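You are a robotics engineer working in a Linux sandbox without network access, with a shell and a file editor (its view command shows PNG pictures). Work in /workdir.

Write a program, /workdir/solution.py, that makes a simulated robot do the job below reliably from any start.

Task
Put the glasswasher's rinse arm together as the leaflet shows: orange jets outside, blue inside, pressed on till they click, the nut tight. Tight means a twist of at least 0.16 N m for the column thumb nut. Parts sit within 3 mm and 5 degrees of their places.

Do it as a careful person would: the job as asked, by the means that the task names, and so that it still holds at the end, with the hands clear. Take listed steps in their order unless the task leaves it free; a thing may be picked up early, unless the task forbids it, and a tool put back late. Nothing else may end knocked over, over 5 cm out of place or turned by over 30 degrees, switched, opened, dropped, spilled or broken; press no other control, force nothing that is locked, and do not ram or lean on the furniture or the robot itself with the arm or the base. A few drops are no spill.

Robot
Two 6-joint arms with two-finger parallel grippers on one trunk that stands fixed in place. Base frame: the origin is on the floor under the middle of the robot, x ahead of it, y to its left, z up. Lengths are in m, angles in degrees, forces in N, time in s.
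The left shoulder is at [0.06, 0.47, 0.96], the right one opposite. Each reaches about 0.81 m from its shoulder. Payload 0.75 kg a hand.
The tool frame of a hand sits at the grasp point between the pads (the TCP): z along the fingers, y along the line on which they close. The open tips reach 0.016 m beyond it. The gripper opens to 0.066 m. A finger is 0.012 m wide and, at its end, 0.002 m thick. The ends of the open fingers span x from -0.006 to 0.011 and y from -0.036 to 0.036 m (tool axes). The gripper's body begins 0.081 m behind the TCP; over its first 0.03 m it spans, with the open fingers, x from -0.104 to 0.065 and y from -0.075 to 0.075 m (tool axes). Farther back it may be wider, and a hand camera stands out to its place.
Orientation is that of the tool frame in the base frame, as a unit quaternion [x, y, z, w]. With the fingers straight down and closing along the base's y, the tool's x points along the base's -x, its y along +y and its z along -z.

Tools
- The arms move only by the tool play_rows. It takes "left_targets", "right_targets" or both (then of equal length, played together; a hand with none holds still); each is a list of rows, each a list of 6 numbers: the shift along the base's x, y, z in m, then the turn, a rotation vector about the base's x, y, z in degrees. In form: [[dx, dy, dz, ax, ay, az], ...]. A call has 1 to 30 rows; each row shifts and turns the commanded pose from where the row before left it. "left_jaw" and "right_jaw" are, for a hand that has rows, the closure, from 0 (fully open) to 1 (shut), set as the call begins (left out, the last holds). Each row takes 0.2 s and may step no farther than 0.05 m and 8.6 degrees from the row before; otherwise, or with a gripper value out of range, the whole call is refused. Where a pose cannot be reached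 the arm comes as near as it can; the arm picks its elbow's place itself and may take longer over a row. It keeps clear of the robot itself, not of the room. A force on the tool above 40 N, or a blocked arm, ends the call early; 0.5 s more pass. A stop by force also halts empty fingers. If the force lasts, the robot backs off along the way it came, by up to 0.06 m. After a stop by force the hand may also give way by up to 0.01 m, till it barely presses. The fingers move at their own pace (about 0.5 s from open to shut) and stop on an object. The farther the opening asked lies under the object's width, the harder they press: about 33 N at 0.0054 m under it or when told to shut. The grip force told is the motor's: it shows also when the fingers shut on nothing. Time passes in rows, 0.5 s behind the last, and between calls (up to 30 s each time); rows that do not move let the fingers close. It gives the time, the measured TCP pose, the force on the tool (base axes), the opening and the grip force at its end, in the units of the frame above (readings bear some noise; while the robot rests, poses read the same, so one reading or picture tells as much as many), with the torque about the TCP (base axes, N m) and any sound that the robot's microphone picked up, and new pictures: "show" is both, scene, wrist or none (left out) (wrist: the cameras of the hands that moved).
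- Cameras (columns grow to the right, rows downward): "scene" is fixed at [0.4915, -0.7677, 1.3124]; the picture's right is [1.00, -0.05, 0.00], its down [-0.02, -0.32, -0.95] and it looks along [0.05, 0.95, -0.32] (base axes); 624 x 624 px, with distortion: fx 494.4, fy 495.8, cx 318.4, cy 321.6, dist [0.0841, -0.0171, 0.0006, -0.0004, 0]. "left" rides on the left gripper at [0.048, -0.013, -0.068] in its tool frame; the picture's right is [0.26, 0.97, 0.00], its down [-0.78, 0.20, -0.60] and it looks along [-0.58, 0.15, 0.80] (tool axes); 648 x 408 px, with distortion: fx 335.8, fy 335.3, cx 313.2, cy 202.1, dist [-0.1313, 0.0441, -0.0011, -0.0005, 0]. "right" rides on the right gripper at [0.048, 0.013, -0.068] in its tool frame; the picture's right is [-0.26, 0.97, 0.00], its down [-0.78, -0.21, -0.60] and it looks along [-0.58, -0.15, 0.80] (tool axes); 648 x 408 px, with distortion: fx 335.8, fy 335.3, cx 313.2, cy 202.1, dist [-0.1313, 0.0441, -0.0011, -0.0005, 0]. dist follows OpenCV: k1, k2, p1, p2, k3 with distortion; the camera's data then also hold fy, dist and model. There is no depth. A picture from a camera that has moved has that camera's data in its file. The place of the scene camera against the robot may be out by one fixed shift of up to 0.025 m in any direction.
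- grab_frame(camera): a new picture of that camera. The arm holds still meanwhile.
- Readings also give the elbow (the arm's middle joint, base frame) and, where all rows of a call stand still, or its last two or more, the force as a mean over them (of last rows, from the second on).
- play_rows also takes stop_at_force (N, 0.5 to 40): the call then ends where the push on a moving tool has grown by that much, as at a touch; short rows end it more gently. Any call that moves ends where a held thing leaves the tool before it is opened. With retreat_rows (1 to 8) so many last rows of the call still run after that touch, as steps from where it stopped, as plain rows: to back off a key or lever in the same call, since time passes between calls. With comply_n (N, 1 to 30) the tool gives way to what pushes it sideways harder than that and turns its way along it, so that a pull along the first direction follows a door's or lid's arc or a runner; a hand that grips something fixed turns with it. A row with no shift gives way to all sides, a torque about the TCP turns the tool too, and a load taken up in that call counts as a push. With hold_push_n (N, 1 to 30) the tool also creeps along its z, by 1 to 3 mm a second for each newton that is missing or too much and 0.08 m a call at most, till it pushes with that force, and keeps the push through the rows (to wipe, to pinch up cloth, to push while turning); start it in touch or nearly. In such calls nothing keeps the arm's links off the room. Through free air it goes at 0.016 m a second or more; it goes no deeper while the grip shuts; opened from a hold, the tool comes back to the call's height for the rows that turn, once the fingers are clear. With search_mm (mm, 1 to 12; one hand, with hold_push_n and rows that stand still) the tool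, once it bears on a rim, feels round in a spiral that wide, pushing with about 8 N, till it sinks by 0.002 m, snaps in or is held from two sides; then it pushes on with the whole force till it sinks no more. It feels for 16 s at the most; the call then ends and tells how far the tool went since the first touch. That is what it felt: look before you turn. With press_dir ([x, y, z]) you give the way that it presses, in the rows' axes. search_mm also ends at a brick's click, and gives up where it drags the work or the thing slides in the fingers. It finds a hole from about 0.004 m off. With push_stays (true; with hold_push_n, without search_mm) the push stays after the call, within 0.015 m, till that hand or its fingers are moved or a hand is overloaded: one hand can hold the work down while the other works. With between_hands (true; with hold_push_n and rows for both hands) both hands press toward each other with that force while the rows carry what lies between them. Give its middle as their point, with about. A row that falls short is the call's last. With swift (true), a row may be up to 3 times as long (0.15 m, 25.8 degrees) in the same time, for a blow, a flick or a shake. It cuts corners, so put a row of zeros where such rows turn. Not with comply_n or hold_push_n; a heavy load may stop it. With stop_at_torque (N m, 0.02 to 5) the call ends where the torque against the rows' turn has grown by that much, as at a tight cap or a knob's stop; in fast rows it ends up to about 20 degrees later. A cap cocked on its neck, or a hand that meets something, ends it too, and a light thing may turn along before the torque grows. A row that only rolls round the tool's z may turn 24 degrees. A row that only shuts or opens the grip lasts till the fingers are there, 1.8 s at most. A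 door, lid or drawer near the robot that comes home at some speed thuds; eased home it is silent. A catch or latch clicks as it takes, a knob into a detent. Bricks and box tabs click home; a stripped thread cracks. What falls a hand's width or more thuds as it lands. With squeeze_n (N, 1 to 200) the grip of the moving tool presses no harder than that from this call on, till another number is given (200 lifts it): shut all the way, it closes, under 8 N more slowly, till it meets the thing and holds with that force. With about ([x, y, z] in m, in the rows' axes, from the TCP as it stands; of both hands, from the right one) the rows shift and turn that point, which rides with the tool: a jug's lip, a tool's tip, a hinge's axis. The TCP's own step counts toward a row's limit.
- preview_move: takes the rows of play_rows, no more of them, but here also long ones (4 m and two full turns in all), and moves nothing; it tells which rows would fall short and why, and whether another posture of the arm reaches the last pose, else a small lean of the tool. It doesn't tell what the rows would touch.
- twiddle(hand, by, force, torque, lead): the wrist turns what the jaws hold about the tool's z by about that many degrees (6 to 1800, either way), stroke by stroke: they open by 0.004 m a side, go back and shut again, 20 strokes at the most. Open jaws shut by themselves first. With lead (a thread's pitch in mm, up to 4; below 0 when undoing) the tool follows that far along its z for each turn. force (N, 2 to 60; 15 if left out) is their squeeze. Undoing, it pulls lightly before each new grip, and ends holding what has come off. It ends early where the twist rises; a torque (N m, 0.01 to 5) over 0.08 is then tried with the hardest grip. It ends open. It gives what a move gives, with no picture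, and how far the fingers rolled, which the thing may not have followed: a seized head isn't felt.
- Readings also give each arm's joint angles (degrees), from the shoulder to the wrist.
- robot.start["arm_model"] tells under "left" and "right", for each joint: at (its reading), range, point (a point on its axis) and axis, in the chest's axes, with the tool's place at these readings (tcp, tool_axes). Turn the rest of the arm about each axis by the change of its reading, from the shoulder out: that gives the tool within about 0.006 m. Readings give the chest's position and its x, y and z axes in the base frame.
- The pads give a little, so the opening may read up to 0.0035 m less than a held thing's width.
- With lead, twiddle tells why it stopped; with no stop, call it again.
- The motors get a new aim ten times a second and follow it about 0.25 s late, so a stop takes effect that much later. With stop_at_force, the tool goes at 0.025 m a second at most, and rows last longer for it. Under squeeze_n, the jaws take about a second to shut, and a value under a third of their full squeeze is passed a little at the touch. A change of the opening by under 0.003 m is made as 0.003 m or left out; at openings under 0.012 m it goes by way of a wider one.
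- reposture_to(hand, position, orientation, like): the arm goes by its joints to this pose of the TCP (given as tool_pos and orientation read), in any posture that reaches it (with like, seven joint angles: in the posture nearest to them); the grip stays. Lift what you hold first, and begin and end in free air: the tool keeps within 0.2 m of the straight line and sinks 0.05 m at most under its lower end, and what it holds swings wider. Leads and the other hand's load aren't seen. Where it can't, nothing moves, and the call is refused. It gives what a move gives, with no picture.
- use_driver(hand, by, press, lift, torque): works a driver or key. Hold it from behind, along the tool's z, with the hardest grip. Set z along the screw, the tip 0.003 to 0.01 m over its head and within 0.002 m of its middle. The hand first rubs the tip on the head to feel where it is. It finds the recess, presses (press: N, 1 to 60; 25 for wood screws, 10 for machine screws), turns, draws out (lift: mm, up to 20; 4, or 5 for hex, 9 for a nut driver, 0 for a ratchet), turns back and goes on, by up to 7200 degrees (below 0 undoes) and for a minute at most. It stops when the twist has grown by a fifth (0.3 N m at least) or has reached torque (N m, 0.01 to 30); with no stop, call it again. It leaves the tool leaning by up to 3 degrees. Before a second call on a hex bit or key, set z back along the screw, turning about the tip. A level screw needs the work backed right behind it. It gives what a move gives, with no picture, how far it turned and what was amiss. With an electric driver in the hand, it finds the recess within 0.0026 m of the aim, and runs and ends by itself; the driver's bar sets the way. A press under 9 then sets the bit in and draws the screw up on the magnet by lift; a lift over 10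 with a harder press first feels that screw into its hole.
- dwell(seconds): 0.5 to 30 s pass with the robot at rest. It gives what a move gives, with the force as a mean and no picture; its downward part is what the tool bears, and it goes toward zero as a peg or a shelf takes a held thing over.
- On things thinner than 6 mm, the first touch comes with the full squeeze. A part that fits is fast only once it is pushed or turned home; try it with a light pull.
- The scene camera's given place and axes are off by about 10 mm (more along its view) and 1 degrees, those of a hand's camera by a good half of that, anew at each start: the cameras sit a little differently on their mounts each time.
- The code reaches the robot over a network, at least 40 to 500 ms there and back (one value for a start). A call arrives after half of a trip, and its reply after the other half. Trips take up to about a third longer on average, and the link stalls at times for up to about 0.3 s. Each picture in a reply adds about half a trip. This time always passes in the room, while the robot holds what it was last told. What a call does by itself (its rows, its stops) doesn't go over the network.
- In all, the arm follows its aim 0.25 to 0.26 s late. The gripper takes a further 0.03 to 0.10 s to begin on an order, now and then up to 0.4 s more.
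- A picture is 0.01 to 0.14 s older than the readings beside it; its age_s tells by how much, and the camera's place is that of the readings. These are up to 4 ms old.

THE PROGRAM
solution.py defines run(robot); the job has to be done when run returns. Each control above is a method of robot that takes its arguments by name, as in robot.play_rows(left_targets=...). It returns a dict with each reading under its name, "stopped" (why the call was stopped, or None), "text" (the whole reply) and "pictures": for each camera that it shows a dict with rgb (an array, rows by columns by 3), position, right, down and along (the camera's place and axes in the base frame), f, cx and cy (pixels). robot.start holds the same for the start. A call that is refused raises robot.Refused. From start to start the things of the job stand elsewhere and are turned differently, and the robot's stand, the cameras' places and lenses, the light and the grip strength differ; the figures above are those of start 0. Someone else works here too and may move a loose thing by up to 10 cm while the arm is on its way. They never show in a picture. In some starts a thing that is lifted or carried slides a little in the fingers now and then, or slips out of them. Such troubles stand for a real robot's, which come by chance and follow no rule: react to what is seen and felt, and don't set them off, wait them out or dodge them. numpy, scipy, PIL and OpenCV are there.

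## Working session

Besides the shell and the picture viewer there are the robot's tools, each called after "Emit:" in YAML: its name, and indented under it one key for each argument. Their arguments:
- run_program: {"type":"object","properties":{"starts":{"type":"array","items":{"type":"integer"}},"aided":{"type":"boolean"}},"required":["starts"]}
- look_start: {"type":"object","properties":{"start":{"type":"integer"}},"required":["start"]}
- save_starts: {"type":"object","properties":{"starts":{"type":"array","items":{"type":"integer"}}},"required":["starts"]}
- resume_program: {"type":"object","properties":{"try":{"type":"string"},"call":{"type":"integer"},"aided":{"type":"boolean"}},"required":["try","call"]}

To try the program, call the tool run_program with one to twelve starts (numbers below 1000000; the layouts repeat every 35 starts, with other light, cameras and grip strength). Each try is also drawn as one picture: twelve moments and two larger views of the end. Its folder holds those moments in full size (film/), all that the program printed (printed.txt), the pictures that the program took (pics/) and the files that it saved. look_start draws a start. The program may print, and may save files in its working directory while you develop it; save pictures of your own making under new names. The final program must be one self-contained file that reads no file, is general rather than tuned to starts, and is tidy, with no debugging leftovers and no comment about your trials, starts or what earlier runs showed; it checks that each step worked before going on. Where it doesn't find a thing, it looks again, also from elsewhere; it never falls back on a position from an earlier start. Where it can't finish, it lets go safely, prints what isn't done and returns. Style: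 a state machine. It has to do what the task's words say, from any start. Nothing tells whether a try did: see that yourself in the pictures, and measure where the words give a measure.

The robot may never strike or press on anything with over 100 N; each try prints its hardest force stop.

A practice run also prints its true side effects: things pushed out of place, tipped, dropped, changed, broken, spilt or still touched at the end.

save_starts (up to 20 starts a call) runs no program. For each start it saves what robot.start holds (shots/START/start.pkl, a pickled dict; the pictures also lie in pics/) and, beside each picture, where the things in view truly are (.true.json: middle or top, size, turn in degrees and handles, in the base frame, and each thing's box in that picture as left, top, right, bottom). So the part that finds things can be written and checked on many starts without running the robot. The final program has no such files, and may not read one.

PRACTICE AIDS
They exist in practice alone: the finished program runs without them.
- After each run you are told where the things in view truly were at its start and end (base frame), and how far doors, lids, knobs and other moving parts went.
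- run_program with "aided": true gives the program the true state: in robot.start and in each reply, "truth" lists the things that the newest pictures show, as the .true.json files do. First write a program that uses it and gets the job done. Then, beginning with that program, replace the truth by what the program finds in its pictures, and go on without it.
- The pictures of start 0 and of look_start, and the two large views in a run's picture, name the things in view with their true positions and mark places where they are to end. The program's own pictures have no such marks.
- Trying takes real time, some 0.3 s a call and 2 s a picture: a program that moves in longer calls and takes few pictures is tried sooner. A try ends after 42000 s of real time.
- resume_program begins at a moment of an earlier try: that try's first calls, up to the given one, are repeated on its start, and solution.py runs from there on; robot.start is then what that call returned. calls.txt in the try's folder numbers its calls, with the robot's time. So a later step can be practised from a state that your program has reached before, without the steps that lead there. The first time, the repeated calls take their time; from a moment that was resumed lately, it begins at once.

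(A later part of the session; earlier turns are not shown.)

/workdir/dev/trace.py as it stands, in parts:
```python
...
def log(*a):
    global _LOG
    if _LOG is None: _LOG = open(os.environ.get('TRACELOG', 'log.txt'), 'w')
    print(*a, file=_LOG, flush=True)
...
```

```bash
cd /workdir; cat > dev/lg.sh <<'EOF'
#!/bin/bash
# lg.sh RUN from to : condensed log
cut -c1-190 runs/$1/log.txt | awk -v a=${2:-0} -v b=${3:-99999} '/^  [0-9]+ [0-9]+s /{n=$1} n>=a && n<=b' | grep -v -E "^  [0-9]+ [0-9]+s [lr] (travel|park|set_jaws|release|take_command|recover|settle|glide|relax|survey) .* w[0-9.]+ *$" | awk '{ if ($4=="roll") printf "%s:%s ", $(NF-2), $NF; else print }'
EOF
chmod +x dev/lg.sh; dev/lg.sh 020_start5 512 | cut -c1-400; echo ------; dev/lg.sh 020_start3 0 420 | grep -v -E "^== (choose|recover|carry|pick|look_closely)|settled|PICK|near " | cut -c1-150
```

```text
  512 917s l screw_nut r2 [423.4 90.4 1012.6] F[16 -18 8] w28.1   
-160:-0.033      settled [0.1 1.5 1.7]
  520 931s l regrip_nut r2 [423.8 90.6 1010.8] F[8 -8 23] w28.8   
-140:-0.073 -120:-0.030 -100:-0.020 -80:-0.014 -60:-0.050 -40:-0.036 -20:-0.062 -0:-0.040 19:-0.058 39:-0.041 59:-0.010 79:-0.085 98:-0.308   534 948s l screw_nut r1 [423.7 90.1 1009.6] F[-3 4 14] w28.8   
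105:-0.364   536 950s l screw_nut r1 [423.7 90.1 1009.6] F[4 -5 20] w28.8   
  537 951s l screw_nut r2 [423.3 90.1 1009.8] F[-17 17 -2] w28.8   
== verify thumb nut t=955 cpu=84
     inplace thumb nut True d [0.7 -0.6 0.1] s0.80 n73 c0.99   TRUE [430 90 1004] y174 t0
== choose thumb nut t=955 cpu=84
== inspect thumb nut t=955 cpu=84
     arm True [423.7 88.5 957.6] t1.4 y109.9 slope-0.1 s0.58 n329   TRUE [430 90 973] y-70 t0   TRUE [430 90 960] y-91 t0
     inplace blue jet True d [1.0 -2.4 0.4] s0.81 n51 c0.88   TRUE [453 29 988] y-177 t0
     inplace blue jet True d [-1.3 -1.2 0.2] s0.84 n52 c0.94   TRUE [408 151 988] y-135 t0
     inplace orange jet True d [2.0 -2.6 0.6] s0.77 n53 c0.61   TRUE [473 -27 988] y-130 t0
     inplace orange jet True d [-1.8 0.4 0.6] s0.71 n20 c0.85   TRUE [387 208 988] y35 t0
     inplace thumb nut True d [-0.2 -0.0 -0.2] s0.79 n89 c0.60   TRUE [430 90 1004] y174 t0
== finish thumb nut t=958 cpu=84
END [] t=962 cpu=84 rss=259
------
== survey  t=0 cpu=0
calib (0.9192876839285604, 2372) [-0.4 0.3 -0.3 0.5 -0.4 -0.1 -0.0 0.7 -0.0 2.3 2.3 -8.2 -0.0 0.4 0.6] [-0.3 -0.1 0.3 0.9 -0.3 -3.2 0.0 -0.7 0.2 -3.3 
     find rinse arm True [556.6 160.3 911.2] t0.0 h96 s0.78 c0.91   TRUE [556 161 925] y-84 t0
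     find column True [430.6 139.9 912.4] t0.0 h157 s0.79 c0.97   TRUE [430 140 960] y-90 t0
     find white ring True [428.8 393.7 918.3] t0.0 h0 s0.95 c0.98   TRUE [427 394 918] y165 t0
     find red collar True [344.0 -26.2 916.8] t0.0 h0 s0.86 c0.85   TRUE [344 -26 917] y143 t0
     find blue jet True [418.0 254.7 919.8] t90.0 h-106 s0.81 c0.97   TRUE [417 255 920] y-15 t90
     find blue jet True [499.9 -175.5 908.0] t90.0 h-166 s0.83 c0.77   TRUE [501 -174 908] y-166 t90
     find orange jet True [434.7 347.2 920.2] t90.0 h86 s0.84 c0.45   TRUE [433 347 920] y175 t90
     find orange jet True [378.2 -131.7 920.4] t90.0 h173 s0.85 c0.48   TRUE [501 -174 908] y-166 t90
     find thumb nut True [448.5 -208.0 907.1] t0.0 h0 s0.82 c0.71   TRUE [449 -207 907] y30 t0
== stand_column column t=24 cpu=40
     find column True [430.8 139.8 913.0] t0.0 h-128 s0.67 c0.95   TRUE [430 140 960] y-90 t0
     find white ring True [429.3 393.4 917.9] t0.0 h0 s0.93 c0.90   TRUE [427 394 918] y165 t0
     held [3.4 0.1 12.1] p-8.3 ay0.1 taken [3.3 -0.0 12.0] p-7.6 s0.88 n78 [430.4 389.6 970.0] t0.6   TRUE [428 390 970] y165 t0
     PLACE left cost 6.5 hold p-8 at [431 140 954] yaw -135 pitch -8 open 43 q[-45 29 67 8 85 89] seat col
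== thread_on white ring t=73 cpu=42
     held [3.4 0.1 12.2] p-8.4 ay0.1 taken [3.3 -0.0 12.0] p-7.6 s0.82 n78 [414.0 121.8 1034.3] t0.4   TRUE [413 122 1034] y105 t1
     column True [430.7 140.1 911.5] t0.3 [431.1 139.8 911.5] s0.80 n164   TRUE [430 140 960] y-90 t0
     lowered [-0.3 -0.6 1.3] of [54.4 46.4 38.4 30.4 22.4 14.4 6.4 -1.0]
== verify white ring t=94 cpu=42
     inplace white ring True d [-0.3 -0.8 -0.1] s0.82 n70 c0.96   TRUE [430 140 954] y105 t0
     find rinse arm True [556.6 160.3 910.7] t0.0 h96 s0.82 c0.95   TRUE [556 161 925] y-84 t0
!! SETBACK the rinse arm is not where it was
     find rinse arm False [558.2 157.4 912.0] t0.0 h96 s0.15 c0.05   TRUE [537 74 925] y-85 t0
     find rinse arm True [537.2 72.8 911.3] t0.0 h95 s0.73 c0.97   TRUE [537 74 925] y-85 t0
     held [-0.3 0.0 18.6] p-23.6 ay0.1 taken [0.2 0.0 18.0] p-22.3 s0.68 n141 [536.3 83.6 960.9] t1.8   TRUE [536 84 976] y-85 t0
     PLACE left cost 1.2 hold p-24 at [431 140 959] yaw 45 pitch -24 open 58 q[-31 32 62 -23 92 -77] seat col
== thread_on rinse arm t=138 cpu=54
     held [-0.3 -0.0 18.5] p-23.5 ay0.4 taken [0.2 0.0 18.0] p-22.3 s0.66 n141 [416.0 186.3 1035.4] t1.0   TRUE [414 186 1050] y-135 t1
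     column True [430.5 140.0 911.5] t0.3 [430.9 139.8 911.5] s0.70 n132   TRUE [430 140 960] y-90 t0
     lowered [1.7 -0.4 34.5] of [42.7 34.7 26.7 18.7 10.7 -1.0]
!! SETBACK the rinse arm caught on the stud
== put_aside rinse arm t=153 cpu=55
     PLACE left cost 37.8 hold p-24 at [460 239 912] yaw 1 pitch -24 open 58 q[-25 41 56 -11 105 -27] seat None
== lay_down rinse arm t=153 cpu=55
     held [-0.0 -0.0 18.2] p-23.2 ay0.3 taken [0.2 0.0 18.0] p-22.3 s0.66 n141 [472.9 239.6 961.3] t0.3   TRUE [471 240 976] y-179 t1
     lowered [2.4 -2.6 10.3] of [3.0 -1.5]
     find rinse arm True [460.4 241.6 911.1] t0.0 h1 s0.77 c0.95   TRUE [459 242 925] y-179 t0
     held [0.6 0.2 23.2] p-8.1 ay-0.1 taken [0.4 -0.0 23.5] p-7.7 s0.70 n148 [463.3 240.5 963.5] t0.5   TRUE [462 241 978] y-179 t0
     PLACE left cost 0.8 hold p-8 at [431 140 959] yaw 10 pitch -8 open 58 q[-39 34 55 -7 96 -49] seat col
== thread_on rinse arm t=179 cpu=61
     held [0.3 0.1 23.2] p-8.7 ay-0.0 taken [0.4 -0.0 23.5] p-7.7 s0.69 n147 [445.4 185.7 1032.8] t1.0   TRUE [444 186 1048] y-150 t1
     column True [430.7 139.8 911.3] t0.3 [431.1 139.6 911.3] s0.68 n103   TRUE [430 140 960] y-90 t0
     lowered [1.4 -0.4 34.5] of [42.7 34.7 26.7 18.7 10.7 -1.0]
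!! SETBACK the rinse arm caught on the stud
     PLACE left cost 0.5 hold p-9 at [431 140 959] yaw 10 pitch -9 open 58 q[-38 34 55 -7 97 -49] seat col
== thread_on rinse arm t=189 cpu=61
     held [0.4 0.1 23.2] p-8.6 ay-0.1 taken [0.4 -0.0 23.5] p-7.7 s0.69 n146 [449.5 186.4 1032.2] t0.5   TRUE [448 186 1047] y-150 t1
     column True [430.6 140.0 911.4] t0.3 [431.1 139.8 911.4] s0.63 n100   TRUE [430 140 960] y-90 t0
     lowered [-0.4 0.6 -0.0] of [42.7 34.7 26.7 18.7 10.7 -1.0]
== verify rinse arm t=206 cpu=62
     arm True [430.4 140.1 958.7] t0.8 y29.5 slope0.4 s0.73 n217   TRUE [429 140 973] y-150 t0   TRUE [430 140 960] y-90 t0
     find blue jet True [500.2 -175.3 908.1] t90.0 h-167 s0.86 c0.91   TRUE [501 -174 908] y-166 t90
     held [4.2 -0.1 10.0] p-52.3 ay0.0 taken [4.6 -0.0 10.9] p-52.0 s0.77 n38 [481.7 -179.4 955.5] t89.8   TRUE [481 -179 956] y39 t90
     PLACE right cost 3.2 hold p-52 at [374 108 987] yaw -90 pitch -52 open 32 q[53 35 66 44 42 122] seat -0.065
== set_jet blue jet t=227 cpu=63
     held [4.3 -0.1 9.9] p-52.0 ay0.1 taken [4.6 -0.0 10.9] p-52.0 s0.74 n38 [372.9 86.9 1013.9] t0.1   TRUE [373 88 1014] y-90 t0
     arm True [429.4 140.2 958.6] t0.3 y29.5 slope0.0 s0.71 n120   TRUE [429 140 973] y-150 t0   TRUE [430 140 960] y-90 t0
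     lowered [0.3 1.9 7.7] of [6.3 2.3 -1.7 -5.7 -9.7]
     held [4.4 -0.0 9.7] p-51.9 ay0.0 taken [4.6 -0.0 10.9] p-52.0 s0.71 n38 [374.8 87.5 1010.7] t1.5   TRUE [375 88 1010] y-90 t2
     arm True [430.1 139.9 958.7] t0.7 y29.4 slope-0.7 s0.69 n124   TRUE [430 140 973] y-151 t0   TRUE [430 140 960] y-90 t0
     lowered [0.2 1.8 7.1] of [6.3 2.3 -1.7 -5.7 -9.7]
     held [4.3 -0.1 9.9] p-52.1 ay0.0 taken [4.6 -0.0 10.9] p-52.0 s0.73 n38 [376.0 89.2 1011.9] t1.4   TRUE [376 90 1012] y-90 t1
     arm True [430.3 140.1 958.7] t0.5 y29.1 slope-0.3 s0.71 n128   TRUE [430 140 973] y-151 t0   TRUE [430 140 960] y-90 t0
     lowered [0.3 0.8 7.9] of [6.3 2.3 -1.7 -5.7 -9.7]
     held [4.5 -0.0 9.7] p-51.8 ay0.0 taken [4.6 -0.0 10.9] p-52.0 s0.72 n38 [377.5 86.8 1013.4] t1.6   TRUE [377 87 1013] y-90 t2
     arm True [430.4 139.9 958.7] t0.6 y29.8 slope-0.5 s0.69 n126   TRUE [430 140 973] y-151 t0   TRUE [430 140 960] y-90 t0
     lowered [-0.5 0.7 -0.2] of [6.3 2.3 -1.7 -5.7 -9.7]
  157 276s r press     r3 [372.1 98.1 987.4] F[-1 0 16] w15.0  snap 
  158 277s r press     r2 [371.7 98.9 988.5] F[1 0 4] w15.0   
== verify blue jet t=281 cpu=64
     arm True [431.1 139.8 959.0] t0.7 y27.1 slope0.6 s0.66 n183   TRUE [431 140 973] y-153 t0   TRUE [430 140 960] y-90 t0
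     inplace blue jet True d [-0.2 -0.2 1.4] s0.75 n61 c0.91   TRUE [373 110 988] y-90 t0
     find blue jet True [428.0 292.9 919.9] t90.0 h159 s0.78 c0.99   TRUE [427 293 920] y69 t90
     held [3.5 -0.0 9.5] p-52.1 ay-0.2 taken [3.9 0.0 10.3] p-52.3 s0.75 n39 [410.6 297.3 968.5] t89.6   TRUE [409 297 969] y69 t90
     PLACE left cost 3.2 hold p-52 at [489 169 987] yaw 72 pitch -52 open 32 q[-16 32 72 -53 83 -78] seat 0.065
== set_jet blue jet t=302 cpu=66
     held [3.5 -0.0 9.5] p-51.9 ay-0.1 taken [3.9 0.0 10.3] p-52.3 s0.77 n39 [496.7 189.2 1012.6] t0.4   TRUE [495 190 1012] y154 t1
     arm True [430.9 139.8 958.8] t0.3 y27.1 slope-0.3 s0.69 n217   TRUE [431 140 973] y-153 t0   TRUE [430 140 960] y-90 t0
     lowered [1.1 -0.8 0.5] of [6.3 2.3 -1.7 -5.7 -9.7]
  184 318s l press     r3 [493.1 178.2 987.9] F[3 0 18] w15.0  snap 
  185 319s l press     r2 [493.0 177.9 988.7] F[-8 4 2] w15.0   
== verify blue jet t=323 cpu=67
     arm True [429.8 139.3 958.7] t0.8 y25.5 slope-0.8 s0.60 n280   TRUE [429 140 973] y-154 t0   TRUE [430 140 960] y-90 t0
     inplace blue jet True d [-0.3 0.1 0.7] s0.77 n61 c0.97   TRUE [488 168 988] y154 t0
     find orange jet True [378.5 -131.6 920.0] t90.0 h174 s0.84 c0.63   TRUE [379 -131 920] y-96 t90
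     held [3.7 -0.0 10.0] p-52.0 ay0.1 taken [3.7 -0.0 10.1] p-52.2 s0.76 n38 [361.5 -130.9 967.8] t89.8   TRUE [362 -130 967] y-96 t90
     PLACE right cost 3.4 hold p-52 at [318 86 987] yaw -94 pitch -52 open 32 q[58 24 85 45 31 124] seat -0.125
== set_jet orange jet t=346 cpu=68
     held [3.8 0.0 9.8] p-51.6 ay0.1 taken [3.7 -0.0 10.1] p-52.2 s0.78 n38 [317.8 65.8 1018.2] t0.6   TRUE [318 67 1017] y-110 t1
     arm True [430.9 140.5 958.9] t2.4 y25.5 slope2.3 s0.56 n104   TRUE [429 140 973] y-154 t0   TRUE [430 140 960] y-90 t0
     lowered [-1.4 2.7 3.7] of [6.3 2.3 -1.7 -5.7]
     held [3.9 0.0 9.7] p-51.7 ay0.0 taken [3.7 -0.0 10.1] p-52.2 s0.77 n38 [319.3 67.3 1006.0] t1.6   TRUE [319 68 1004] y-110 t2
     arm True [432.8 141.8 958.6] t2.1 y24.6 slope2.1 s0.50 n99   TRUE [431 140 973] y-155 t0   TRUE [430 140 960] y-90 t0
     lowered [1.1 0.5 11.1] of [6.3 2.3 -1.7 -5.7 -9.7]
     held [3.9 0.0 9.7] p-51.6 ay0.1 taken [3.7 -0.0 10.1] p-52.2 s0.77 n38 [317.6 71.2 1007.7] t1.4   TRUE [318 72 1006] y-110 t2
     arm True [432.4 141.6 958.7] t1.7 y25.7 slope1.6 s0.49 n104   TRUE [431 140 973] y-154 t0   TRUE [430 140 960] y-90 t0
     lowered [-0.5 2.3 9.8] of [6.3 2.3 -1.7 -5.7 -9.7]
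     held [3.9 0.0 9.8] p-51.6 ay0.1 taken [3.7 -0.0 10.1] p-52.2 s0.74 n38 [318.7 65.9 1010.2] t1.8   TRUE [319 67 1008] y-110 t2
     arm True [431.9 141.5 959.0] t1.3 y26.9 slope1.3 s0.48 n103   TRUE [431 140 973] y-153 t0   TRUE [430 140 960] y-90 t0
     lowered [-2.4 3.3 1.0] of [6.3 2.3 -1.7 -5.7 -9.7]
     held [3.9 0.0 9.7] p-51.7 ay0.1 taken [3.7 -0.0 10.1] p-52.2 s0.78 n38 [318.6 64.8 1010.6] t1.5   TRUE [318 66 1009] y-110 t2
     arm True [426.9 137.7 958.4] t1.4 y24.1 slope1.1 s0.53 n103   TRUE [430 140 973] y-154 t0   TRUE [430 140 960] y-90 t0
     lowered [0.5 1.7 9.0] of [6.3 2.3 -1.7 -5.7 -9.7]
     held [3.9 0.0 9.8] p-51.5 ay0.0 taken [3.7 -0.0 10.1] p-52.2 s0.78 n38 [311.4 68.4 1009.9] t1.7   TRUE [311 69 1008] y-110 t2
     arm True [432.8 141.6 958.7] t1.7 y25.1 slope1.5 s0.48 n105   TRUE [431 140 973] y-155 t0   TRUE [430 140 960] y-90 t0
     lowered [0.5 1.9 9.6] of [6.3 2.3 -1.7 -5.7 -9.7]
!! SETBACK the orange jet would not go over its spigot
     PLACE right cost 2.4 hold p-52 at [318 86 987] yaw -94 pitch -52 open 32 q[58 24 84 44 31 125] seat -0.125
== set_jet orange jet t=414 cpu=70
     held [3.8 0.0 10.0] p-50.4 ay0.1 taken [3.7 -0.0 10.1] p-52.2 s0.78 n38 [321.2 68.2 1012.2] t0.7   TRUE [321 69 1010] y-113 t0
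     arm True [432.1 141.2 959.0] t1.7 y25.1 slope1.7 s0.49 n102   TRUE [431 140 973] y-155 t0   TRUE [430 140 960] y-90 t0
     lowered [-0.3 1.6 9.6] of [6.3 2.3 -1.7 -5.7 -9.7]
     held [3.8 0.0 9.8] p-50.5 ay0.1 taken [3.7 -0.0 10.1] p-52.2 s0.74 n38 [316.5 69.2 1009.3] t1.4   TRUE [316 70 1008] y-112 t2
     arm True [427.6 137.9 958.3] t1.0 y24.6 slope0.8 s0.55 n105   TRUE [431 140 973] y-154 t0   TRUE [430 140 960] y-90 t0
     lowered [-0.5 0.9 8.3] of [6.3 2.3 -1.7 -5.7 -9.7]
     held [3.8 0.0 9.9] p-50.5 ay0.1 taken [3.7 -0.0 10.1] p-52.2 s0.79 n38 [313.1 65.2 1009.1] t1.8   TRUE [313 66 1007] y-112 t2
     arm True [431.7 141.3 959.0] t2.1 y25.8 slope2.1 s0.48 n106   TRUE [431 140 973] y-154 t0   TRUE [430 140 960] y-90 t0
     lowered [0.1 1.0 10.7] of [6.3 2.3 -1.7 -5.7 -9.7]
     held [3.8 0.0 10.0] p-50.4 ay0.1 taken [3.7 -0.0 10.1] p-52.2 s0.74 n38 [319.3 66.6 1009.5] t1.5   TRUE [319 68 1008] y-113 t2
     arm True [432.2 141.4 958.7] t2.2 y26.4 slope2.1 s0.51 n100   TRUE [431 140 973] y-153 t0   TRUE [430 140 960] y-90 t0
     lowered [0.5 1.6 10.9] of [6.3 2.3 -1.7 -5.7 -9.7]
     held [3.8 0.0 9.9] p-50.5 ay0.1 taken [3.7 -0.0 10.1] p-52.2 s0.78 n38 [317.7 65.1 1008.5] t1.6   TRUE [318 66 1007] y-112 t2
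     arm True [432.4 141.6 959.0] t2.2 y26.4 slope2.0 s0.49 n100   TRUE [431 140 973] y-153 t0   TRUE [430 140 960] y-90 t0
     lowered [0.4 0.8 10.6] of [6.3 2.3 -1.7 -5.7 -9.7]
     held [3.7 0.0 10.0] p-50.5 ay0.1 taken [3.7 -0.0 10.1] p-52.2 s0.76 n39 [318.6 66.7 1006.8] t1.1   TRUE [319 68 1005] y-112 t1
     arm True [427.5 137.9 958.3] t1.1 y25.9 slope0.8 s0.52 n101   TRUE [431 140 973] y-153 t0   TRUE [430 140 960] y-90 t0
     lowered [0.9 1.3 7.9] of [6.3 2.3 -1.7 -5.7 -9.7]
!! SETBACK the orange jet would not go over its spigot
== put_aside orange jet t=473 cpu=72
     PLACE right cost 31.7 hold p-50 at [368 40 920] yaw 30 pitch 40 open 32 q[67 31 79 -35 42 60] seat None
== lay_down orange jet t=473 cpu=75
     held [3.7 -0.0 10.0] p-50.9 ay0.1 taken [3.7 -0.0 10.1] p-52.2 s0.76 n38 [355.4 32.2 972.9] t91.0   TRUE [356 33 972] y-63 t91
     lowered [0.2 -0.3 0.6] of [3.0 -1.5]
     find orange jet True [368.8 40.0 920.4] t90.0 h-149 s0.84 c0.76   TRUE [369 41 920] y-60 t90
     held [2.8 -0.0 10.5] p-51.9 ay0.0 taken [3.2 0.0 10.7] p-52.4 s0.79 n38 [354.0 32.1 961.2] t88.8   TRUE [354 33 960] y-55 t89
     PLACE right cost 3.2 hold p-52 at [319 85 987] yaw -94 pitch -52 open 32 q[58 24 84 45 32 124] seat -0.125
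== set_jet orange jet t=508 cpu=76
     held [3.3 0.0 10.4] p-51.8 ay0.2 taken [3.2 0.0 10.7] p-52.4 s0.78 n38 [317.7 63.7 1021.7] t0.8   TRUE [318 65 1020] y-114 t0
     arm True [429.8 140.9 958.7] t2.2 y19.0 slope0.5 s0.52 n134   TRUE [431 140 973] y-162 t0   TRUE [430 140 960] y-90 t0
     PLACE right cost 2.4 hold p-52 at [319 85 987] yaw -94 pitch -52 open 32 q[58 24 84 45 32 124] seat -0.125
== set_jet orange jet t=514 cpu=76
     held [3.3 0.0 10.5] p-51.8 ay0.2 taken [3.2 0.0 10.7] p-52.4 s0.78 n38 [317.4 64.4 1017.3] t0.1   TRUE [317 65 1015] y-113 t1
     arm True [431.3 140.1 958.1] t2.8 y16.2 slope2.5 s0.55 n140   TRUE [431 140 973] y-162 t0   TRUE [430 140 960] y-90 t0
     PLACE right cost 2.4 hold p-52 at [319 85 987] yaw -94 pitch -52 open 32 q[58 24 84 45 32 124] seat -0.125
== set_jet orange jet t=516 cpu=77
     held [3.3 0.0 10.5] p-51.8 ay0.2 taken [3.2 0.0 10.7] p-52.4 s0.78 n38 [317.9 64.7 1017.6] t0.4   TRUE [318 66 1016] y-113 t1
< truncated lines 168-342 >
...cpu=88
     held [3.3 0.0 10.5] p-51.8 ay0.2 taken [3.2 0.0 10.7] p-52.4 s0.78 n38 [317.2 64.8 1016.5] t0.2   TRUE [317 66 1014] y-113 t1
     arm True [431.0 140.2 958.9] t1.8 y17.3 slope1.8 s0.54 n137   TRUE [431 140 973] y-162 t0   TRUE [430 140 960] y-90 t0
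     PLACE right cost 2.4 hold p-52 at [319 85 987] yaw -94 pitch -52 open 32 q[58 24 84 45 32 124] seat -0.125
== set_jet orange jet t=583 cpu=89
     held [3.3 0.0 10.4] p-51.8 ay0.2 taken [3.2 0.0 10.7] p-52.4 s0.78 n38 [318.7 65.6 1017.3] t0.5   TRUE [319 67 1015] y-113 t1
     arm True [431.3 140.4 958.4] t2.8 y16.5 slope2.4 s0.54 n143   TRUE [431 140 973] y-162 t0   TRUE [430 140 960] y-90 t0
     PLACE right cost 2.4 hold p-52 at [319 85 987] yaw -94 pitch -52 open 32 q[58 24 84 45 32 124] seat -0.125
== set_jet orange jet t=584 cpu=89
     held [3.3 0.0 10.5] p-51.8 ay0.2 taken [3.2 0.0 10.7] p-52.4 s0.78 n38 [317.2 64.9 1015.9] t0.1   TRUE [317 66 1014] y-113 t1
     arm True [431.1 140.1 958.4] t2.4 y16.7 slope2.2 s0.56 n139   TRUE [431 140 973] y-162 t0   TRUE [430 140 960] y-90 t0
     PLACE right cost 2.4 hold p-52 at [319 85 987] yaw -94 pitch -52 open 32 q[58 24 84 45 32 124] seat -0.125
== set_jet orange jet t=586 cpu=89
     held [3.3 0.0 10.5] p-51.8 ay0.2 taken [3.2 0.0 10.7] p-52.4 s0.78 n39 [318.5 65.6 1016.5] t0.2   TRUE [319 67 1014] y-114 t0
     arm True [431.1 140.5 958.5] t2.9 y16.5 slope2.6 s0.55 n137   TRUE [431 140 973] y-162 t0   TRUE [430 140 960] y-90 t0
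     PLACE right cost 2.4 hold p-52 at [319 85 987] yaw -94 pitch -52 open 32 q[58 24 84 45 32 124] seat -0.125
== set_jet orange jet t=587 cpu=89
     held [3.3 0.0 10.5] p-51.8 ay0.2 taken [3.2 0.0 10.7] p-52.4 s0.78 n38 [316.8 65.2 1015.5] t0.3   TRUE [317 66 1013] y-113 t1
     arm True [431.3 140.4 958.5] t2.6 y16.6 slope2.3 s0.55 n139   TRUE [431 140 973] y-162 t0   TRUE [430 140 960] y-90 t0
     PLACE right cost 2.4 hold p-52 at [319 85 987] yaw -94 pitch -52 open 32 q[58 24 84 45 32 124] seat -0.125
== set_jet orange jet t=589 cpu=90
     held [3.3 0.0 10.4] p-51.8 ay0.2 taken [3.2 0.0 10.7] p-52.4 s0.78 n38 [317.0 64.5 1014.6] t0.4   TRUE [317 66 1013] y-113 t1
     arm True [430.9 139.7 958.4] t1.7 y17.0 slope0.4 s0.52 n138   TRUE [431 140 973] y-162 t0   TRUE [430 140 960] y-90 t0
     PLACE right cost 2.4 hold p-52 at [319 85 987] yaw -94 pitch -52 open 32 q[58 24 84 45 32 124] seat -0.125
== set_jet orange jet t=590 cpu=90
     held [3.3 0.0 10.4] p-51.8 ay0.2 taken [3.2 0.0 10.7] p-52.4 s0.78 n38 [317.1 64.3 1014.7] t0.4   TRUE [317 65 1013] y-113 t1
     arm True [430.7 139.7 958.4] t1.6 y17.1 slope0.2 s0.53 n139   TRUE [431 140 973] y-162 t0   TRUE [430 140 960] y-90 t0
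     PLACE right cost 2.4 hold p-52 at [319 85 987] yaw -94 pitch -52 open 32 q[58 24 84 45 32 124] seat -0.125
== set_jet orange jet t=592 cpu=90
     held [3.3 0.0 10.5] p-51.8 ay0.2 taken [3.2 0.0 10.7] p-52.4 s0.78 n39 [317.5 65.1 1016.0] t0.3   TRUE [317 66 1014] y-113 t1
     arm True [431.3 140.2 958.4] t2.8 y16.3 slope2.5 s0.56 n139   TRUE [431 140 973] y-162 t0   TRUE [430 140 960] y-90 t0
     PLACE right cost 2.4 hold p-52 at [319 85 987] yaw -94 pitch -52 open 32 q[58 24 84 45 32 124] seat -0.125
== set_jet orange jet t=593 cpu=91
     held [3.3 0.0 10.4] p-51.8 ay0.2 taken [3.2 0.0 10.7] p-52.4 s0.78 n38 [318.0 65.8 1017.4] t0.3   TRUE [318 67 1015] y-113 t0
     arm True [430.9 140.3 958.5] t2.5 y16.8 slope2.3 s0.55 n138   TRUE [431 140 973] y-162 t0   TRUE [430 140 960] y-90 t0
     PLACE right cost 2.4 hold p-52 at [319 85 987] yaw -94 pitch -52 open 32 q[58 24 84 45 32 124] seat -0.125
== set_jet orange jet t=595 cpu=91
     held [3.3 0.0 10.4] p-51.8 ay0.2 taken [3.2 0.0 10.7] p-52.4 s0.78 n38 [317.2 64.9 1017.0] t0.1   TRUE [317 66 1015] y-113 t1
     arm True [430.6 139.7 958.3] t1.6 y17.1 slope0.1 s0.52 n140   TRUE [431 140 973] y-162 t0   TRUE [430 140 960] y-90 t0
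     PLACE right cost 2.4 hold p-52 at [319 85 987] yaw -94 pitch -52 open 32 q[58 24 84 45 32 124] seat -0.125
== set_jet orange jet t=596 cpu=91
     held [3.3 0.0 10.5] p-51.8 ay0.2 taken [3.2 0.0 10.7] p-52.4 s0.78 n38 [317.1 64.6 1014.9] t0.1   TRUE [317 66 1013] y-113 t1
     arm True [430.5 140.9 958.6] t2.4 y18.4 slope1.3 s0.50 n135   TRUE [431 140 973] y-162 t0   TRUE [430 140 960] y-90 t0
     PLACE right cost 2.4 hold p-52 at [319 85 987] yaw -94 pitch -52 open 32 q[58 24 84 45 32 124] seat -0.125
== set_jet orange jet t=598 cpu=91
     held [3.3 0.0 10.4] p-51.8 ay0.2 taken [3.2 0.0 10.7] p-52.4 s0.78 n38 [316.5 65.6 1017.7] t0.1   TRUE [316 67 1016] y-113 t1
     arm True [431.1 140.1 958.9] t2.0 y17.3 slope1.9 s0.53 n136   TRUE [431 140 973] y-162 t0   TRUE [430 140 960] y-90 t0
     PLACE right cost 2.4 hold p-52 at [319 85 987] yaw -94 pitch -52 open 32 q[58 24 84 45 32 124] seat -0.125
== set_jet orange jet t=599 cpu=92
     held [3.3 0.0 10.5] p-51.8 ay0.2 taken [3.2 0.0 10.7] p-52.4 s0.78 n38 [316.8 65.4 1016.8] t0.1   TRUE [317 67 1015] y-113 t1
     arm True [430.2 140.9 958.8] t2.2 y18.7 slope1.0 s0.51 n136   TRUE [431 140 973] y-162 t0   TRUE [430 140 960] y-90 t0
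     PLACE right cost 2.4 hold p-52 at [319 85 987] yaw -94 pitch -52 open 32 q[58 24 84 45 32 124] seat -0.125
== set_jet orange jet t=600 cpu=92
     held [3.3 0.0 10.5] p-51.8 ay0.2 taken [3.2 0.0 10.7] p-52.4 s0.77 n38 [316.8 65.3 1016.3] t0.1   TRUE [317 66 1014] y-113 t1
     arm False [433.1 141.5 958.4] t0.8 y18.3 slope0.6 s0.44 n138   TRUE [431 140 973] y-162 t0   TRUE [430 140 960] y-90 t0
!! SETBACK the seat of the orange jet is not where it was
     PLACE right cost 2.5 hold p-52 at [319 85 987] yaw -94 pitch -52 open 32 q[58 24 84 45 32 124] seat -0.125
== set_jet orange jet t=604 cpu=92
     held [3.3 0.0 10.5] p-51.8 ay0.2 taken [3.2 0.0 10.7] p-52.4 s0.78 n38 [317.5 66.1 1017.4] t0.3   TRUE [318 67 1015] y-113 t1
     arm True [430.2 139.9 958.4] t1.9 y17.2 slope0.0 s0.51 n142   TRUE [431 140 973] y-162 t0   TRUE [430 140 960] y-90 t0
     PLACE right cost 2.4 hold p-52 at [319 85 987] yaw -94 pitch -52 open 32 q[58 24 84 45 32 124] seat -0.125
== set_jet orange jet t=606 cpu=93
     held [3.3 0.0 10.4] p-51.8 ay0.2 taken [3.2 0.0 10.7] p-52.4 s0.79 n38 [317.0 64.6 1014.2] t0.3   TRUE [317 66 1012] y-113 t1
     arm True [430.5 139.8 958.4] t1.6 y17.1 slope0.1 s0.51 n138   TRUE [431 140 973] y-162 t0   TRUE [430 140 960] y-90 t0
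     PLACE right cost 2.4 hold p-52 at [319 85 987] yaw -94 pitch -52 open 32 q[58 24 84 45 32 124] seat -0.125
== set_jet orange jet t=607 cpu=93
     held [3.3 0.0 10.5] p-51.8 ay0.2 taken [3.2 0.0 10.7] p-52.4 s0.78 n38 [317.4 65.1 1015.1] t0.2   TRUE [317 66 1013] y-113 t1
     arm True [430.6 141.1 958.6] t2.3 y18.4 slope1.4 s0.52 n136   TRUE [431 140 973] y-162 t0   TRUE [430 140 960] y-90 t0
     PLACE right cost 2.4 hold p-52 at [319 85 987] yaw -94 pitch -52 open 32 q[58 24 84 45 32 124] seat -0.125
== set_jet orange jet t=609 cpu=93
     held [3.3 0.0 10.5] p-51.8 ay0.2 taken [3.2 0.0 10.7] p-52.4 s0.78 n38 [317.2 65.2 1015.5] t0.2   TRUE [317 66 1014] y-113 t1
     arm True [431.3 140.4 958.4] t2.8 y16.5 slope2.5 s0.55 n137   TRUE [431 140 973] y-162 t0   TRUE [430 140 960] y-90 t0
     PLACE right cost 2.4 hold p-52 at [319 85 987] yaw -94 pitch -52 open 32 q[58 24 84 45 32 124] seat -0.125
== set_jet orange jet t=610 cpu=94
     held [3.3 0.0 10.4] p-51.8 ay0.2 taken [3.2 0.0 10.7] p-52.4 s0.77 n38 [317.2 65.2 1015.7] t0.1   TRUE [317 66 1014] y-113 t1
     arm True [431.3 140.4 958.4] t2.7 y16.6 slope2.4 s0.58 n138   TRUE [431 140 973] y-162 t0   TRUE [430 140 960] y-90 t0
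     PLACE right cost 2.4 hold p-52 at [319 85 987] yaw -94 pitch -52 open 32 q[58 24 84 45 32 124] seat -0.125
== set_jet orange jet t=612 cpu=94
     held [3.3 0.0 10.5] p-51.8 ay0.2 taken [3.2 0.0 10.7] p-52.4 s0.77 n38 [317.1 65.1 1015.9] t0.1   TRUE [317 66 1014] y-113 t1
     arm True [431.4 140.4 958.5] t2.6 y16.6 slope2.3 s0.57 n139   TRUE [431 140 973] y-162 t0   TRUE [430 140 960] y-90 t0
     PLACE right cost 2.4 hold p-52 at [319 85 987] yaw -94 pitch -52 open 32 q[58 24 84 45 32 124] seat -0.125
== set_jet orange jet t=613 cpu=94
     held [3.3 0.0 10.5] p-51.8 ay0.2 taken [3.2 0.0 10.7] p-52.4 s0.78 n38 [317.0 65.2 1016.3] t0.1   TRUE [317 66 1014] y-113 t1
     arm True [431.1 140.2 958.4] t1.7 y16.9 slope1.2 s0.52 n139   TRUE [431 140 973] y-162 t0   TRUE [430 140 960] y-90 t0
     PLACE right cost 2.4 hold p-52 at [319 85 987] yaw -94 pitch -52 open 32 q[58 24 84 45 32 124] seat -0.125
== set_jet orange jet t=615 cpu=94
     held [3.3 0.0 10.5] p-51.8 ay0.2 taken [3.2 0.0 10.7] p-52.4 s0.78 n38 [317.1 65.2 1016.5] t0.1   TRUE [317 66 1014] y-113 t1
     arm True [431.5 140.2 958.3] t2.7 y16.3 slope2.4 s0.55 n139   TRUE [431 140 973] y-162 t0   TRUE [430 140 960] y-90 t0
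     PLACE right cost 2.4 hold p-52 at [319 85 987] yaw -94 pitch -52 open 32 q[58 24 84 45 32 124] seat -0.125
== set_jet orange jet t=616 cpu=95
     held [3.3 0.0 10.5] p-51.8 ay0.2 taken [3.2 0.0 10.7] p-52.4 s0.78 n38 [316.8 65.1 1016.7] t0.1   TRUE [317 66 1015] y-113 t1
     arm True [431.2 140.3 958.3] t2.8 y16.4 slope2.5 s0.56 n139   TRUE [431 140 973] y-162 t0   TRUE [430 140 960] y-90 t0
     PLACE right cost 2.4 hold p-52 at [319 85 987] yaw -94 pitch -52 open 32 q[58 24 84 45 32 124] seat -0.125
== set_jet orange jet t=618 cpu=95
     held [3.3 0.0 10.5] p-51.8 ay0.2 taken [3.2 0.0 10.7] p-52.4 s0.78 n38 [316.5 65.5 1016.8] t0.3   TRUE [317 67 1015] y-113 t0
     arm True [430.9 140.2 958.5] t2.4 y16.7 slope2.3 s0.55 n136   TRUE [431 140 973] y-162 t0   TRUE [430 140 960] y-90 t0
     PLACE right cost 2.4 hold p-52 at [319 85 987] yaw -94 pitch -52 open 32 q[58 24 84 45 32 124] seat -0.125
== set_jet orange jet t=619 cpu=95
     held [3.3 0.0 10.4] p-51.8 ay0.2 taken [3.2 0.0 10.7] p-52.4 s0.78 n38 [317.3 65.3 1016.1] t0.3   TRUE [317 66 1014] y-113 t1
     arm True [431.3 140.6 958.4] t2.8 y16.5 slope2.5 s0.55 n139   TRUE [431 140 973] y-162 t0   TRUE [430 140 960] y-90 t0
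     PLACE right cost 2.4 hold p-52 at [319 85 987] yaw -94 pitch -52 open 32 q[58 24 84 45 32 124] seat -0.125
== set_jet orange jet t=621 cpu=95
     held [3.3 0.0 10.4] p-51.8 ay0.2 taken [3.2 0.0 10.7] p-52.4 s0.78 n38 [316.9 65.8 1016.5] t0.5   TRUE [317 67 1014] y-113 t0
     arm True [432.4 141.1 958.8] t2.0 y17.9 slope1.6 s0.45 n134   TRUE [431 140 973] y-162 t0   TRUE [430 140 960] y-90 t0
     PLACE right cost 2.4 hold p-52 at [319 85 987] yaw -94 pitch -52 open 32 q[58 24 84 45 32 124] seat -0.125
== set_jet orange jet t=622 cpu=96
     held [3.3 0.0 10.4] p-51.8 ay0.2 taken [3.2 0.0 10.7] p-52.4 s0.78 n38 [317.7 65.3 1015.6] t0.1   TRUE [318 66 1014] y-113 t1
     arm True [430.9 140.1 958.3] t1.7 y16.8 slope1.3 s0.53 n139   TRUE [431 140 973] y-162 t0   TRUE [430 140 960] y-90 t0
     PLACE right cost 2.4 hold p-52 at [319 85 987] yaw -94 pitch -52 open 32 q[58 24 84 45 32 124] seat -0.125
== set_jet orange jet t=624 cpu=96
     held [3.3 0.0 10.4] p-51.8 ay0.2 taken [3.2 0.0 10.7] p-52.4 s0.78 n38 [315.6 64.2 1014.0] t0.8   TRUE [316 65 1012] y-113 t1
     arm True [430.6 141.3 958.4] t1.8 y17.8 slope1.7 s0.50 n135   TRUE [431 140 973] y-162 t0   TRUE [430 140 960] y-90 t0
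     PLACE right cost 2.4 hold p-52 at [319 85 987] yaw -94 pitch -52 open 32 q[58 24 84 45 32 124] seat -0.125
== set_jet orange jet t=625 cpu=96
     held [3.3 0.0 10.4] p-51.8 ay0.2 taken [3.2 0.0 10.7] p-52.4 s0.78 n38 [319.3 65.1 1015.8] t0.5   TRUE [319 66 1014] y-114 t1
     arm True [431.3 140.5 958.4] t2.9 y16.3 slope2.6 s0.57 n139   TRUE [431 140 973] y-162 t0   TRUE [430 140 960] y-90 t0
     PLACE right cost 2.4 hold p-52 at [319 85 987] yaw -94 pitch -52 open 32 q[58 24 84 45 32 124] seat -0.125
== set_jet orange jet t=626 cpu=97
     held [3.3 0.0 10.5] p-51.8 ay0.2 taken [3.2 0.0 10.7] p-52.4 s0.78 n38 [317.6 65.6 1018.0] t0.5   TRUE [318 67 1016] y-113 t1
     arm True [431.2 140.3 958.8] t2.4 y16.9 slope2.3 s0.56 n142   TRUE [431 140 973] y-162 t0   TRUE [430 140 960] y-90 t0
     PLACE right cost 2.4 hold p-52 at [319 85 987] yaw -94 pitch -52 open 32 q[58 24 84 45 32 124] seat -0.125
== set_jet orange jet t=628 cpu=97
     held [3.3 0.0 10.5] p-51.8 ay0.2 taken [3.2 0.0 10.7] p-52.4 s0.78 n38 [318.3 65.2 1016.4] t0.3   TRUE [318 66 1015] y-113 t1
     arm True [431.2 140.3 958.4] t2.5 y16.8 slope2.2 s0.54 n139   TRUE [431 140 973] y-162 t0   TRUE [430 140 960] y-90 t0
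     PLACE right cost 2.4 hold p-52 at [319 85 987] yaw -94 pitch -52 open 32 q[58 24 84 45 32 124] seat -0.125
== set_jet orange jet t=630 cpu=97
     held [3.3 0.0 10.4] p-51.8 ay0.2 taken [3.2 0.0 10.7] p-52.4 s0.78 n38 [317.3 64.5 1015.5] t0.2   TRUE [317 66 1014] y-113 t1
     arm True [431.2 140.2 958.6] t2.2 y16.9 slope2.1 s0.55 n137   TRUE [431 140 973] y-162 t0   TRUE [430 140 960] y-90 t0
     PLACE right cost 2.4 hold p-52 at [319 85 987] yaw -94 pitch -52 open 32 q[58 24 84 45 32 124] seat -0.125
== set_jet orange jet t=631 cpu=97
     held [3.3 0.0 10.5] p-51.8 ay0.2 taken [3.2 0.0 10.7] p-52.4 s0.77 n38 [318.7 65.0 1016.4] t0.5   TRUE [319 66 1014] y-113 t1
     arm True [430.7 139.8 958.2] t1.6 y17.0 slope0.4 s0.53 n141   TRUE [431 140 973] y-162 t0   TRUE [430 140 960] y-90 t0
     PLACE right cost 2.4 hold p-52 at [319 85 987] yaw -94 pitch -52 open 32 q[58 24 84 45 32 124] seat -0.125
== set_jet orange jet t=633 cpu=98
     held [3.3 0.0 10.4] p-51.8 ay0.2 taken [3.2 0.0 10.7] p-52.4 s0.78 n38 [316.0 64.8 1016.1] t0.3   TRUE [316 66 1014] y-113 t1
     arm True [430.8 141.0 958.6] t2.1 y18.3 slope1.4 s0.53 n136   TRUE [431 140 973] y-162 t0   TRUE [430 140 960] y-90 t0
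     PLACE right cost 2.4 hold p-52 at [319 85 987] yaw -94 pitch -52 open 32 q[58 24 84 45 32 124] seat -0.125
== set_jet orange jet t=634 cpu=98
     held [3.3 0.0 10.4] p-51.8 ay0.2 taken [3.2 0.0 10.7] p-52.4 s0.78 n38 [317.5 65.2 1015.9] t0.2   TRUE [318 66 1014] y-113 t1
     arm True [430.7 140.3 958.8] t1.5 y17.4 slope1.5 s0.53 n139   TRUE [431 140 973] y-162 t0   TRUE [430 140 960] y-90 t0
     PLACE right cost 2.4 hold p-52 at [319 85 987] yaw -94 pitch -52 open 32 q[58 24 84 45 32 124] seat -0.125
== set_jet orange jet t=636 cpu=98
     held [3.3 0.0 10.5] p-51.8 ay0.2 taken [3.2 0.0 10.7] p-52.4 s0.77 n39 [317.5 65.1 1015.3] t0.2   TRUE [318 66 1013] y-113 t1
     arm True [431.2 140.4 958.3] t2.8 y16.3 slope2.4 s0.58 n138   TRUE [431 140 973] y-162 t0   TRUE [430 140 960] y-90 t0
     PLACE right cost 2.4 hold p-52 at [319 85 987] yaw -94 pitch -52 open 32 q[58 24 84 45 32 124] seat -0.125
== set_jet orange jet t=637 cpu=99
     held [3.3 0.0 10.5] p-51.8 ay0.2 taken [3.2 0.0 10.7] p-52.4 s0.78 n38 [317.3 65.0 1015.3] t0.1   TRUE [317 66 1013] y-113 t1
     arm True [431.4 140.3 958.4] t2.8 y16.4 slope2.4 s0.57 n137   TRUE [431 140 973] y-162 t0   TRUE [430 140 960] y-90 t0
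     PLACE right cost 2.4 hold p-52 at [319 85 987] yaw -94 pitch -52 open 32 q[58 24 84 45 32 124] seat -0.125
== set_jet orange jet t=639 cpu=99
```

```bash
cd /workdir; ls runs/020_start5/fit | tr '\n' ' ' | cut -c1-1500; cat dev/mont.py; cat dev/replay.py
```

```text
012_find.jpg 013_near.jpg 021_find.jpg 022_near.jpg 029_find.jpg 030_near.jpg 039_find.jpg 040_find.jpg 041_near.jpg 049_held.jpg 050_col.jpg 050_held.jpg 063_placering.jpg 065_find.jpg 066_near.jpg 071_held.jpg 072_col.jpg 072_held.jpg 080_col.jpg 080_held.jpg 088_held.jpg 094_find.jpg 095_near.jpg 101_held.jpg 102_col.jpg 102_held.jpg 114_col.jpg 114_held.jpg 125_arm.jpg 127_find.jpg 128_near.jpg 134_held.jpg 135_arm.jpg 135_held.jpg 151_arm.jpg 151_placejet0.065.jpg 154_find.jpg 155_near.jpg 161_held.jpg 162_arm.jpg 162_held.jpg 171_arm.jpg 171_held.jpg 185_arm.jpg 186_arm.jpg 186_placejet-0.065.jpg 187_find.jpg 188_near.jpg 193_held.jpg 194_arm.jpg 194_held.jpg 209_arm.jpg 210_arm.jpg 210_placejet0.125.jpg 211_arm.jpg 211_placejet0.125.jpg 213_find.jpg 214_find.jpg 215_near.jpg 225_held.jpg 226_arm.jpg 226_held.jpg 238_arm.jpg 238_held.jpg 245_arm.jpg 245_held.jpg 252_arm.jpg 252_held.jpg 258_arm.jpg 258_held.jpg 265_arm.jpg 265_held.jpg 276_arm.jpg 276_held.jpg 286_arm.jpg 286_held.jpg 296_arm.jpg 296_held.jpg 306_arm.jpg 306_held.jpg 316_arm.jpg 316_held.jpg 326_arm.jpg 326_held.jpg 336_held.jpg 342_find.jpg 343_near.jpg 351_held.jpg 352_arm.jpg 352_held.jpg 364_arm.jpg 364_placejet-0.125.jpg 365_find.jpg 366_near.jpg 371_held.jpg 372_col.jpg 372_held.jpg 383_placecollar.jpg 384_find.jpg 385_near.jpg 393_held.jpg 394_held.jpg 401_find.jpg 402_near.jpg 412_held.jpg 413_col.jpg 413_held.jpg 539_placenut.jpg 540_arm.jpg 540_placejet-0.065.jpg 540_placejet-0.125.jpg 540_pla
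import cv2,sys,numpy as np,os,glob
def mont(files,out,cols=3,scale=1.0):
    ims=[]
    for f in files:
        im=cv2.imread(f) if isinstance(f,str) else f
        if im.shape[:2]!=(408,648) and isinstance(f,str):
            k=408/im.shape[0]; t=cv2.resize(im,None,fx=k,fy=k,interpolation=cv2.INTER_AREA); im=np.zeros((408,648,3),np.uint8); im[:t.shape[0],:min(648,t.shape[1])]=t[:408,:648]
        if scale!=1: im=cv2.resize(im,None,fx=scale,fy=scale,interpolation=cv2.INTER_AREA if scale<1 else cv2.INTER_CUBIC)
        if isinstance(f,str): cv2.putText(im,os.path.basename(f)[:-4],(5,18),0,0.6,(0,255,255),2)
        ims.append(im)
    while len(ims)%cols: ims.append(np.zeros_like(ims[0]))
    cv2.imwrite(out,np.vstack([np.hstack(ims[i:i+cols]) for i in range(0,len(ims),cols)]))
if __name__=='__main__':
    d=sys.argv[1]; cols=int(sys.argv[2]); sc=float(sys.argv[3]); fs=[]
    for a in sys.argv[4:]:
        fs+=sorted(glob.glob(f'{d}/pics/{int(a):03d}_[lr]*.png')) if a.isdigit() else sorted(glob.glob(f'{d}/{a}'))
    mont(fs,'/workdir/dev/m.png',cols,sc)
"""replay.py RUN [new] : feeds a run's recorded replies to its own (or the present) code; log -> /tmp/replay/log.txt"""
import sys,os,pickle,cv2,importlib.util
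def replies(run):
    f=open(f'{run}/log.pkl','rb')
    while 1:
        try: e=pickle.load(f)
        except EOFError: return
        for p in (e[2].get('pictures') or {}).values(): p['rgb']=cv2.imdecode(p['rgb'],1)
        yield e
class End(BaseException): pass
class Robot:
    replaying=True
    class Refused(Exception): pass
    def __init__(s,run,upto=10**9): s.it=replies(run); s.start=next(s.it)[2]; s.n=0; s.upto=upto
    def __getattr__(s,name):
        def f(**kw):
            e=next(s.it,None); s.n+=1
            if e is None or s.n>s.upto: raise End
            if 'refused' in e[2]: s.n-=1; raise s.Refused(e[2]['refused'])
            return e[2]
        return f
def module(path):
    spec=importlib.util.spec_from_file_location('sol',path); m=importlib.util.module_from_spec(spec); sys.modules['sol']=m; spec.loader.exec_module(m); return m
def replay(run,upto=10**9,new=False,patch=None):
    run=os.path.abspath(run); m=module('/workdir/solution.py' if new else f'{run}/solution.py'); os.makedirs('/tmp/replay',exist_ok=True); os.chdir('/tmp/replay')
    if patch: patch(m)
    try: m.run(Robot(run,upto))
    except End: pass
    os.chdir('/workdir'); return m
if __name__=='__main__': replay(sys.argv[1],new='new' in sys.argv)
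```

```bash
cd /workdir; ls runs/020_start3/fit | grep arm | tr '\n' ' ' | cut -c1-400; python - <<'EOF'
import cv2,numpy as np,glob
fs=['runs/020_start5/fit/226_arm.jpg','runs/020_start5/fit/238_arm.jpg','runs/020_start5/fit/209_arm.jpg']+sorted(glob.glob('runs/020_start3/fit/*_arm.jpg'))[8:11]
ims=[cv2.imread(f) for f in fs]
cv2.imwrite('dev/m.png',np.vstack([np.hstack(ims[:3]),np.hstack(ims[3:])]))
EOF
```

```text
104_arm.jpg 116_arm.jpg 126_arm.jpg 136_arm.jpg 146_arm.jpg 161_arm.jpg 173_arm.jpg 188_arm.jpg 202_arm.jpg 213_arm.jpg 222_arm.jpg 232_arm.jpg 244_arm.jpg 251_arm.jpg 263_arm.jpg 273_arm.jpg 280_arm.jpg 289_arm.jpg 298_arm.jpg 307_arm.jpg 336_arm.jpg 337_arm.jpg 338_arm.jpg 339_arm.jpg 340_arm.jpg 341_arm.jpg 342_arm.jpg 343_arm.jpg 344_arm.jpg 345_arm.jpg 346_arm.jpg 347_arm.jpg 348_arm.jpg 349_
```

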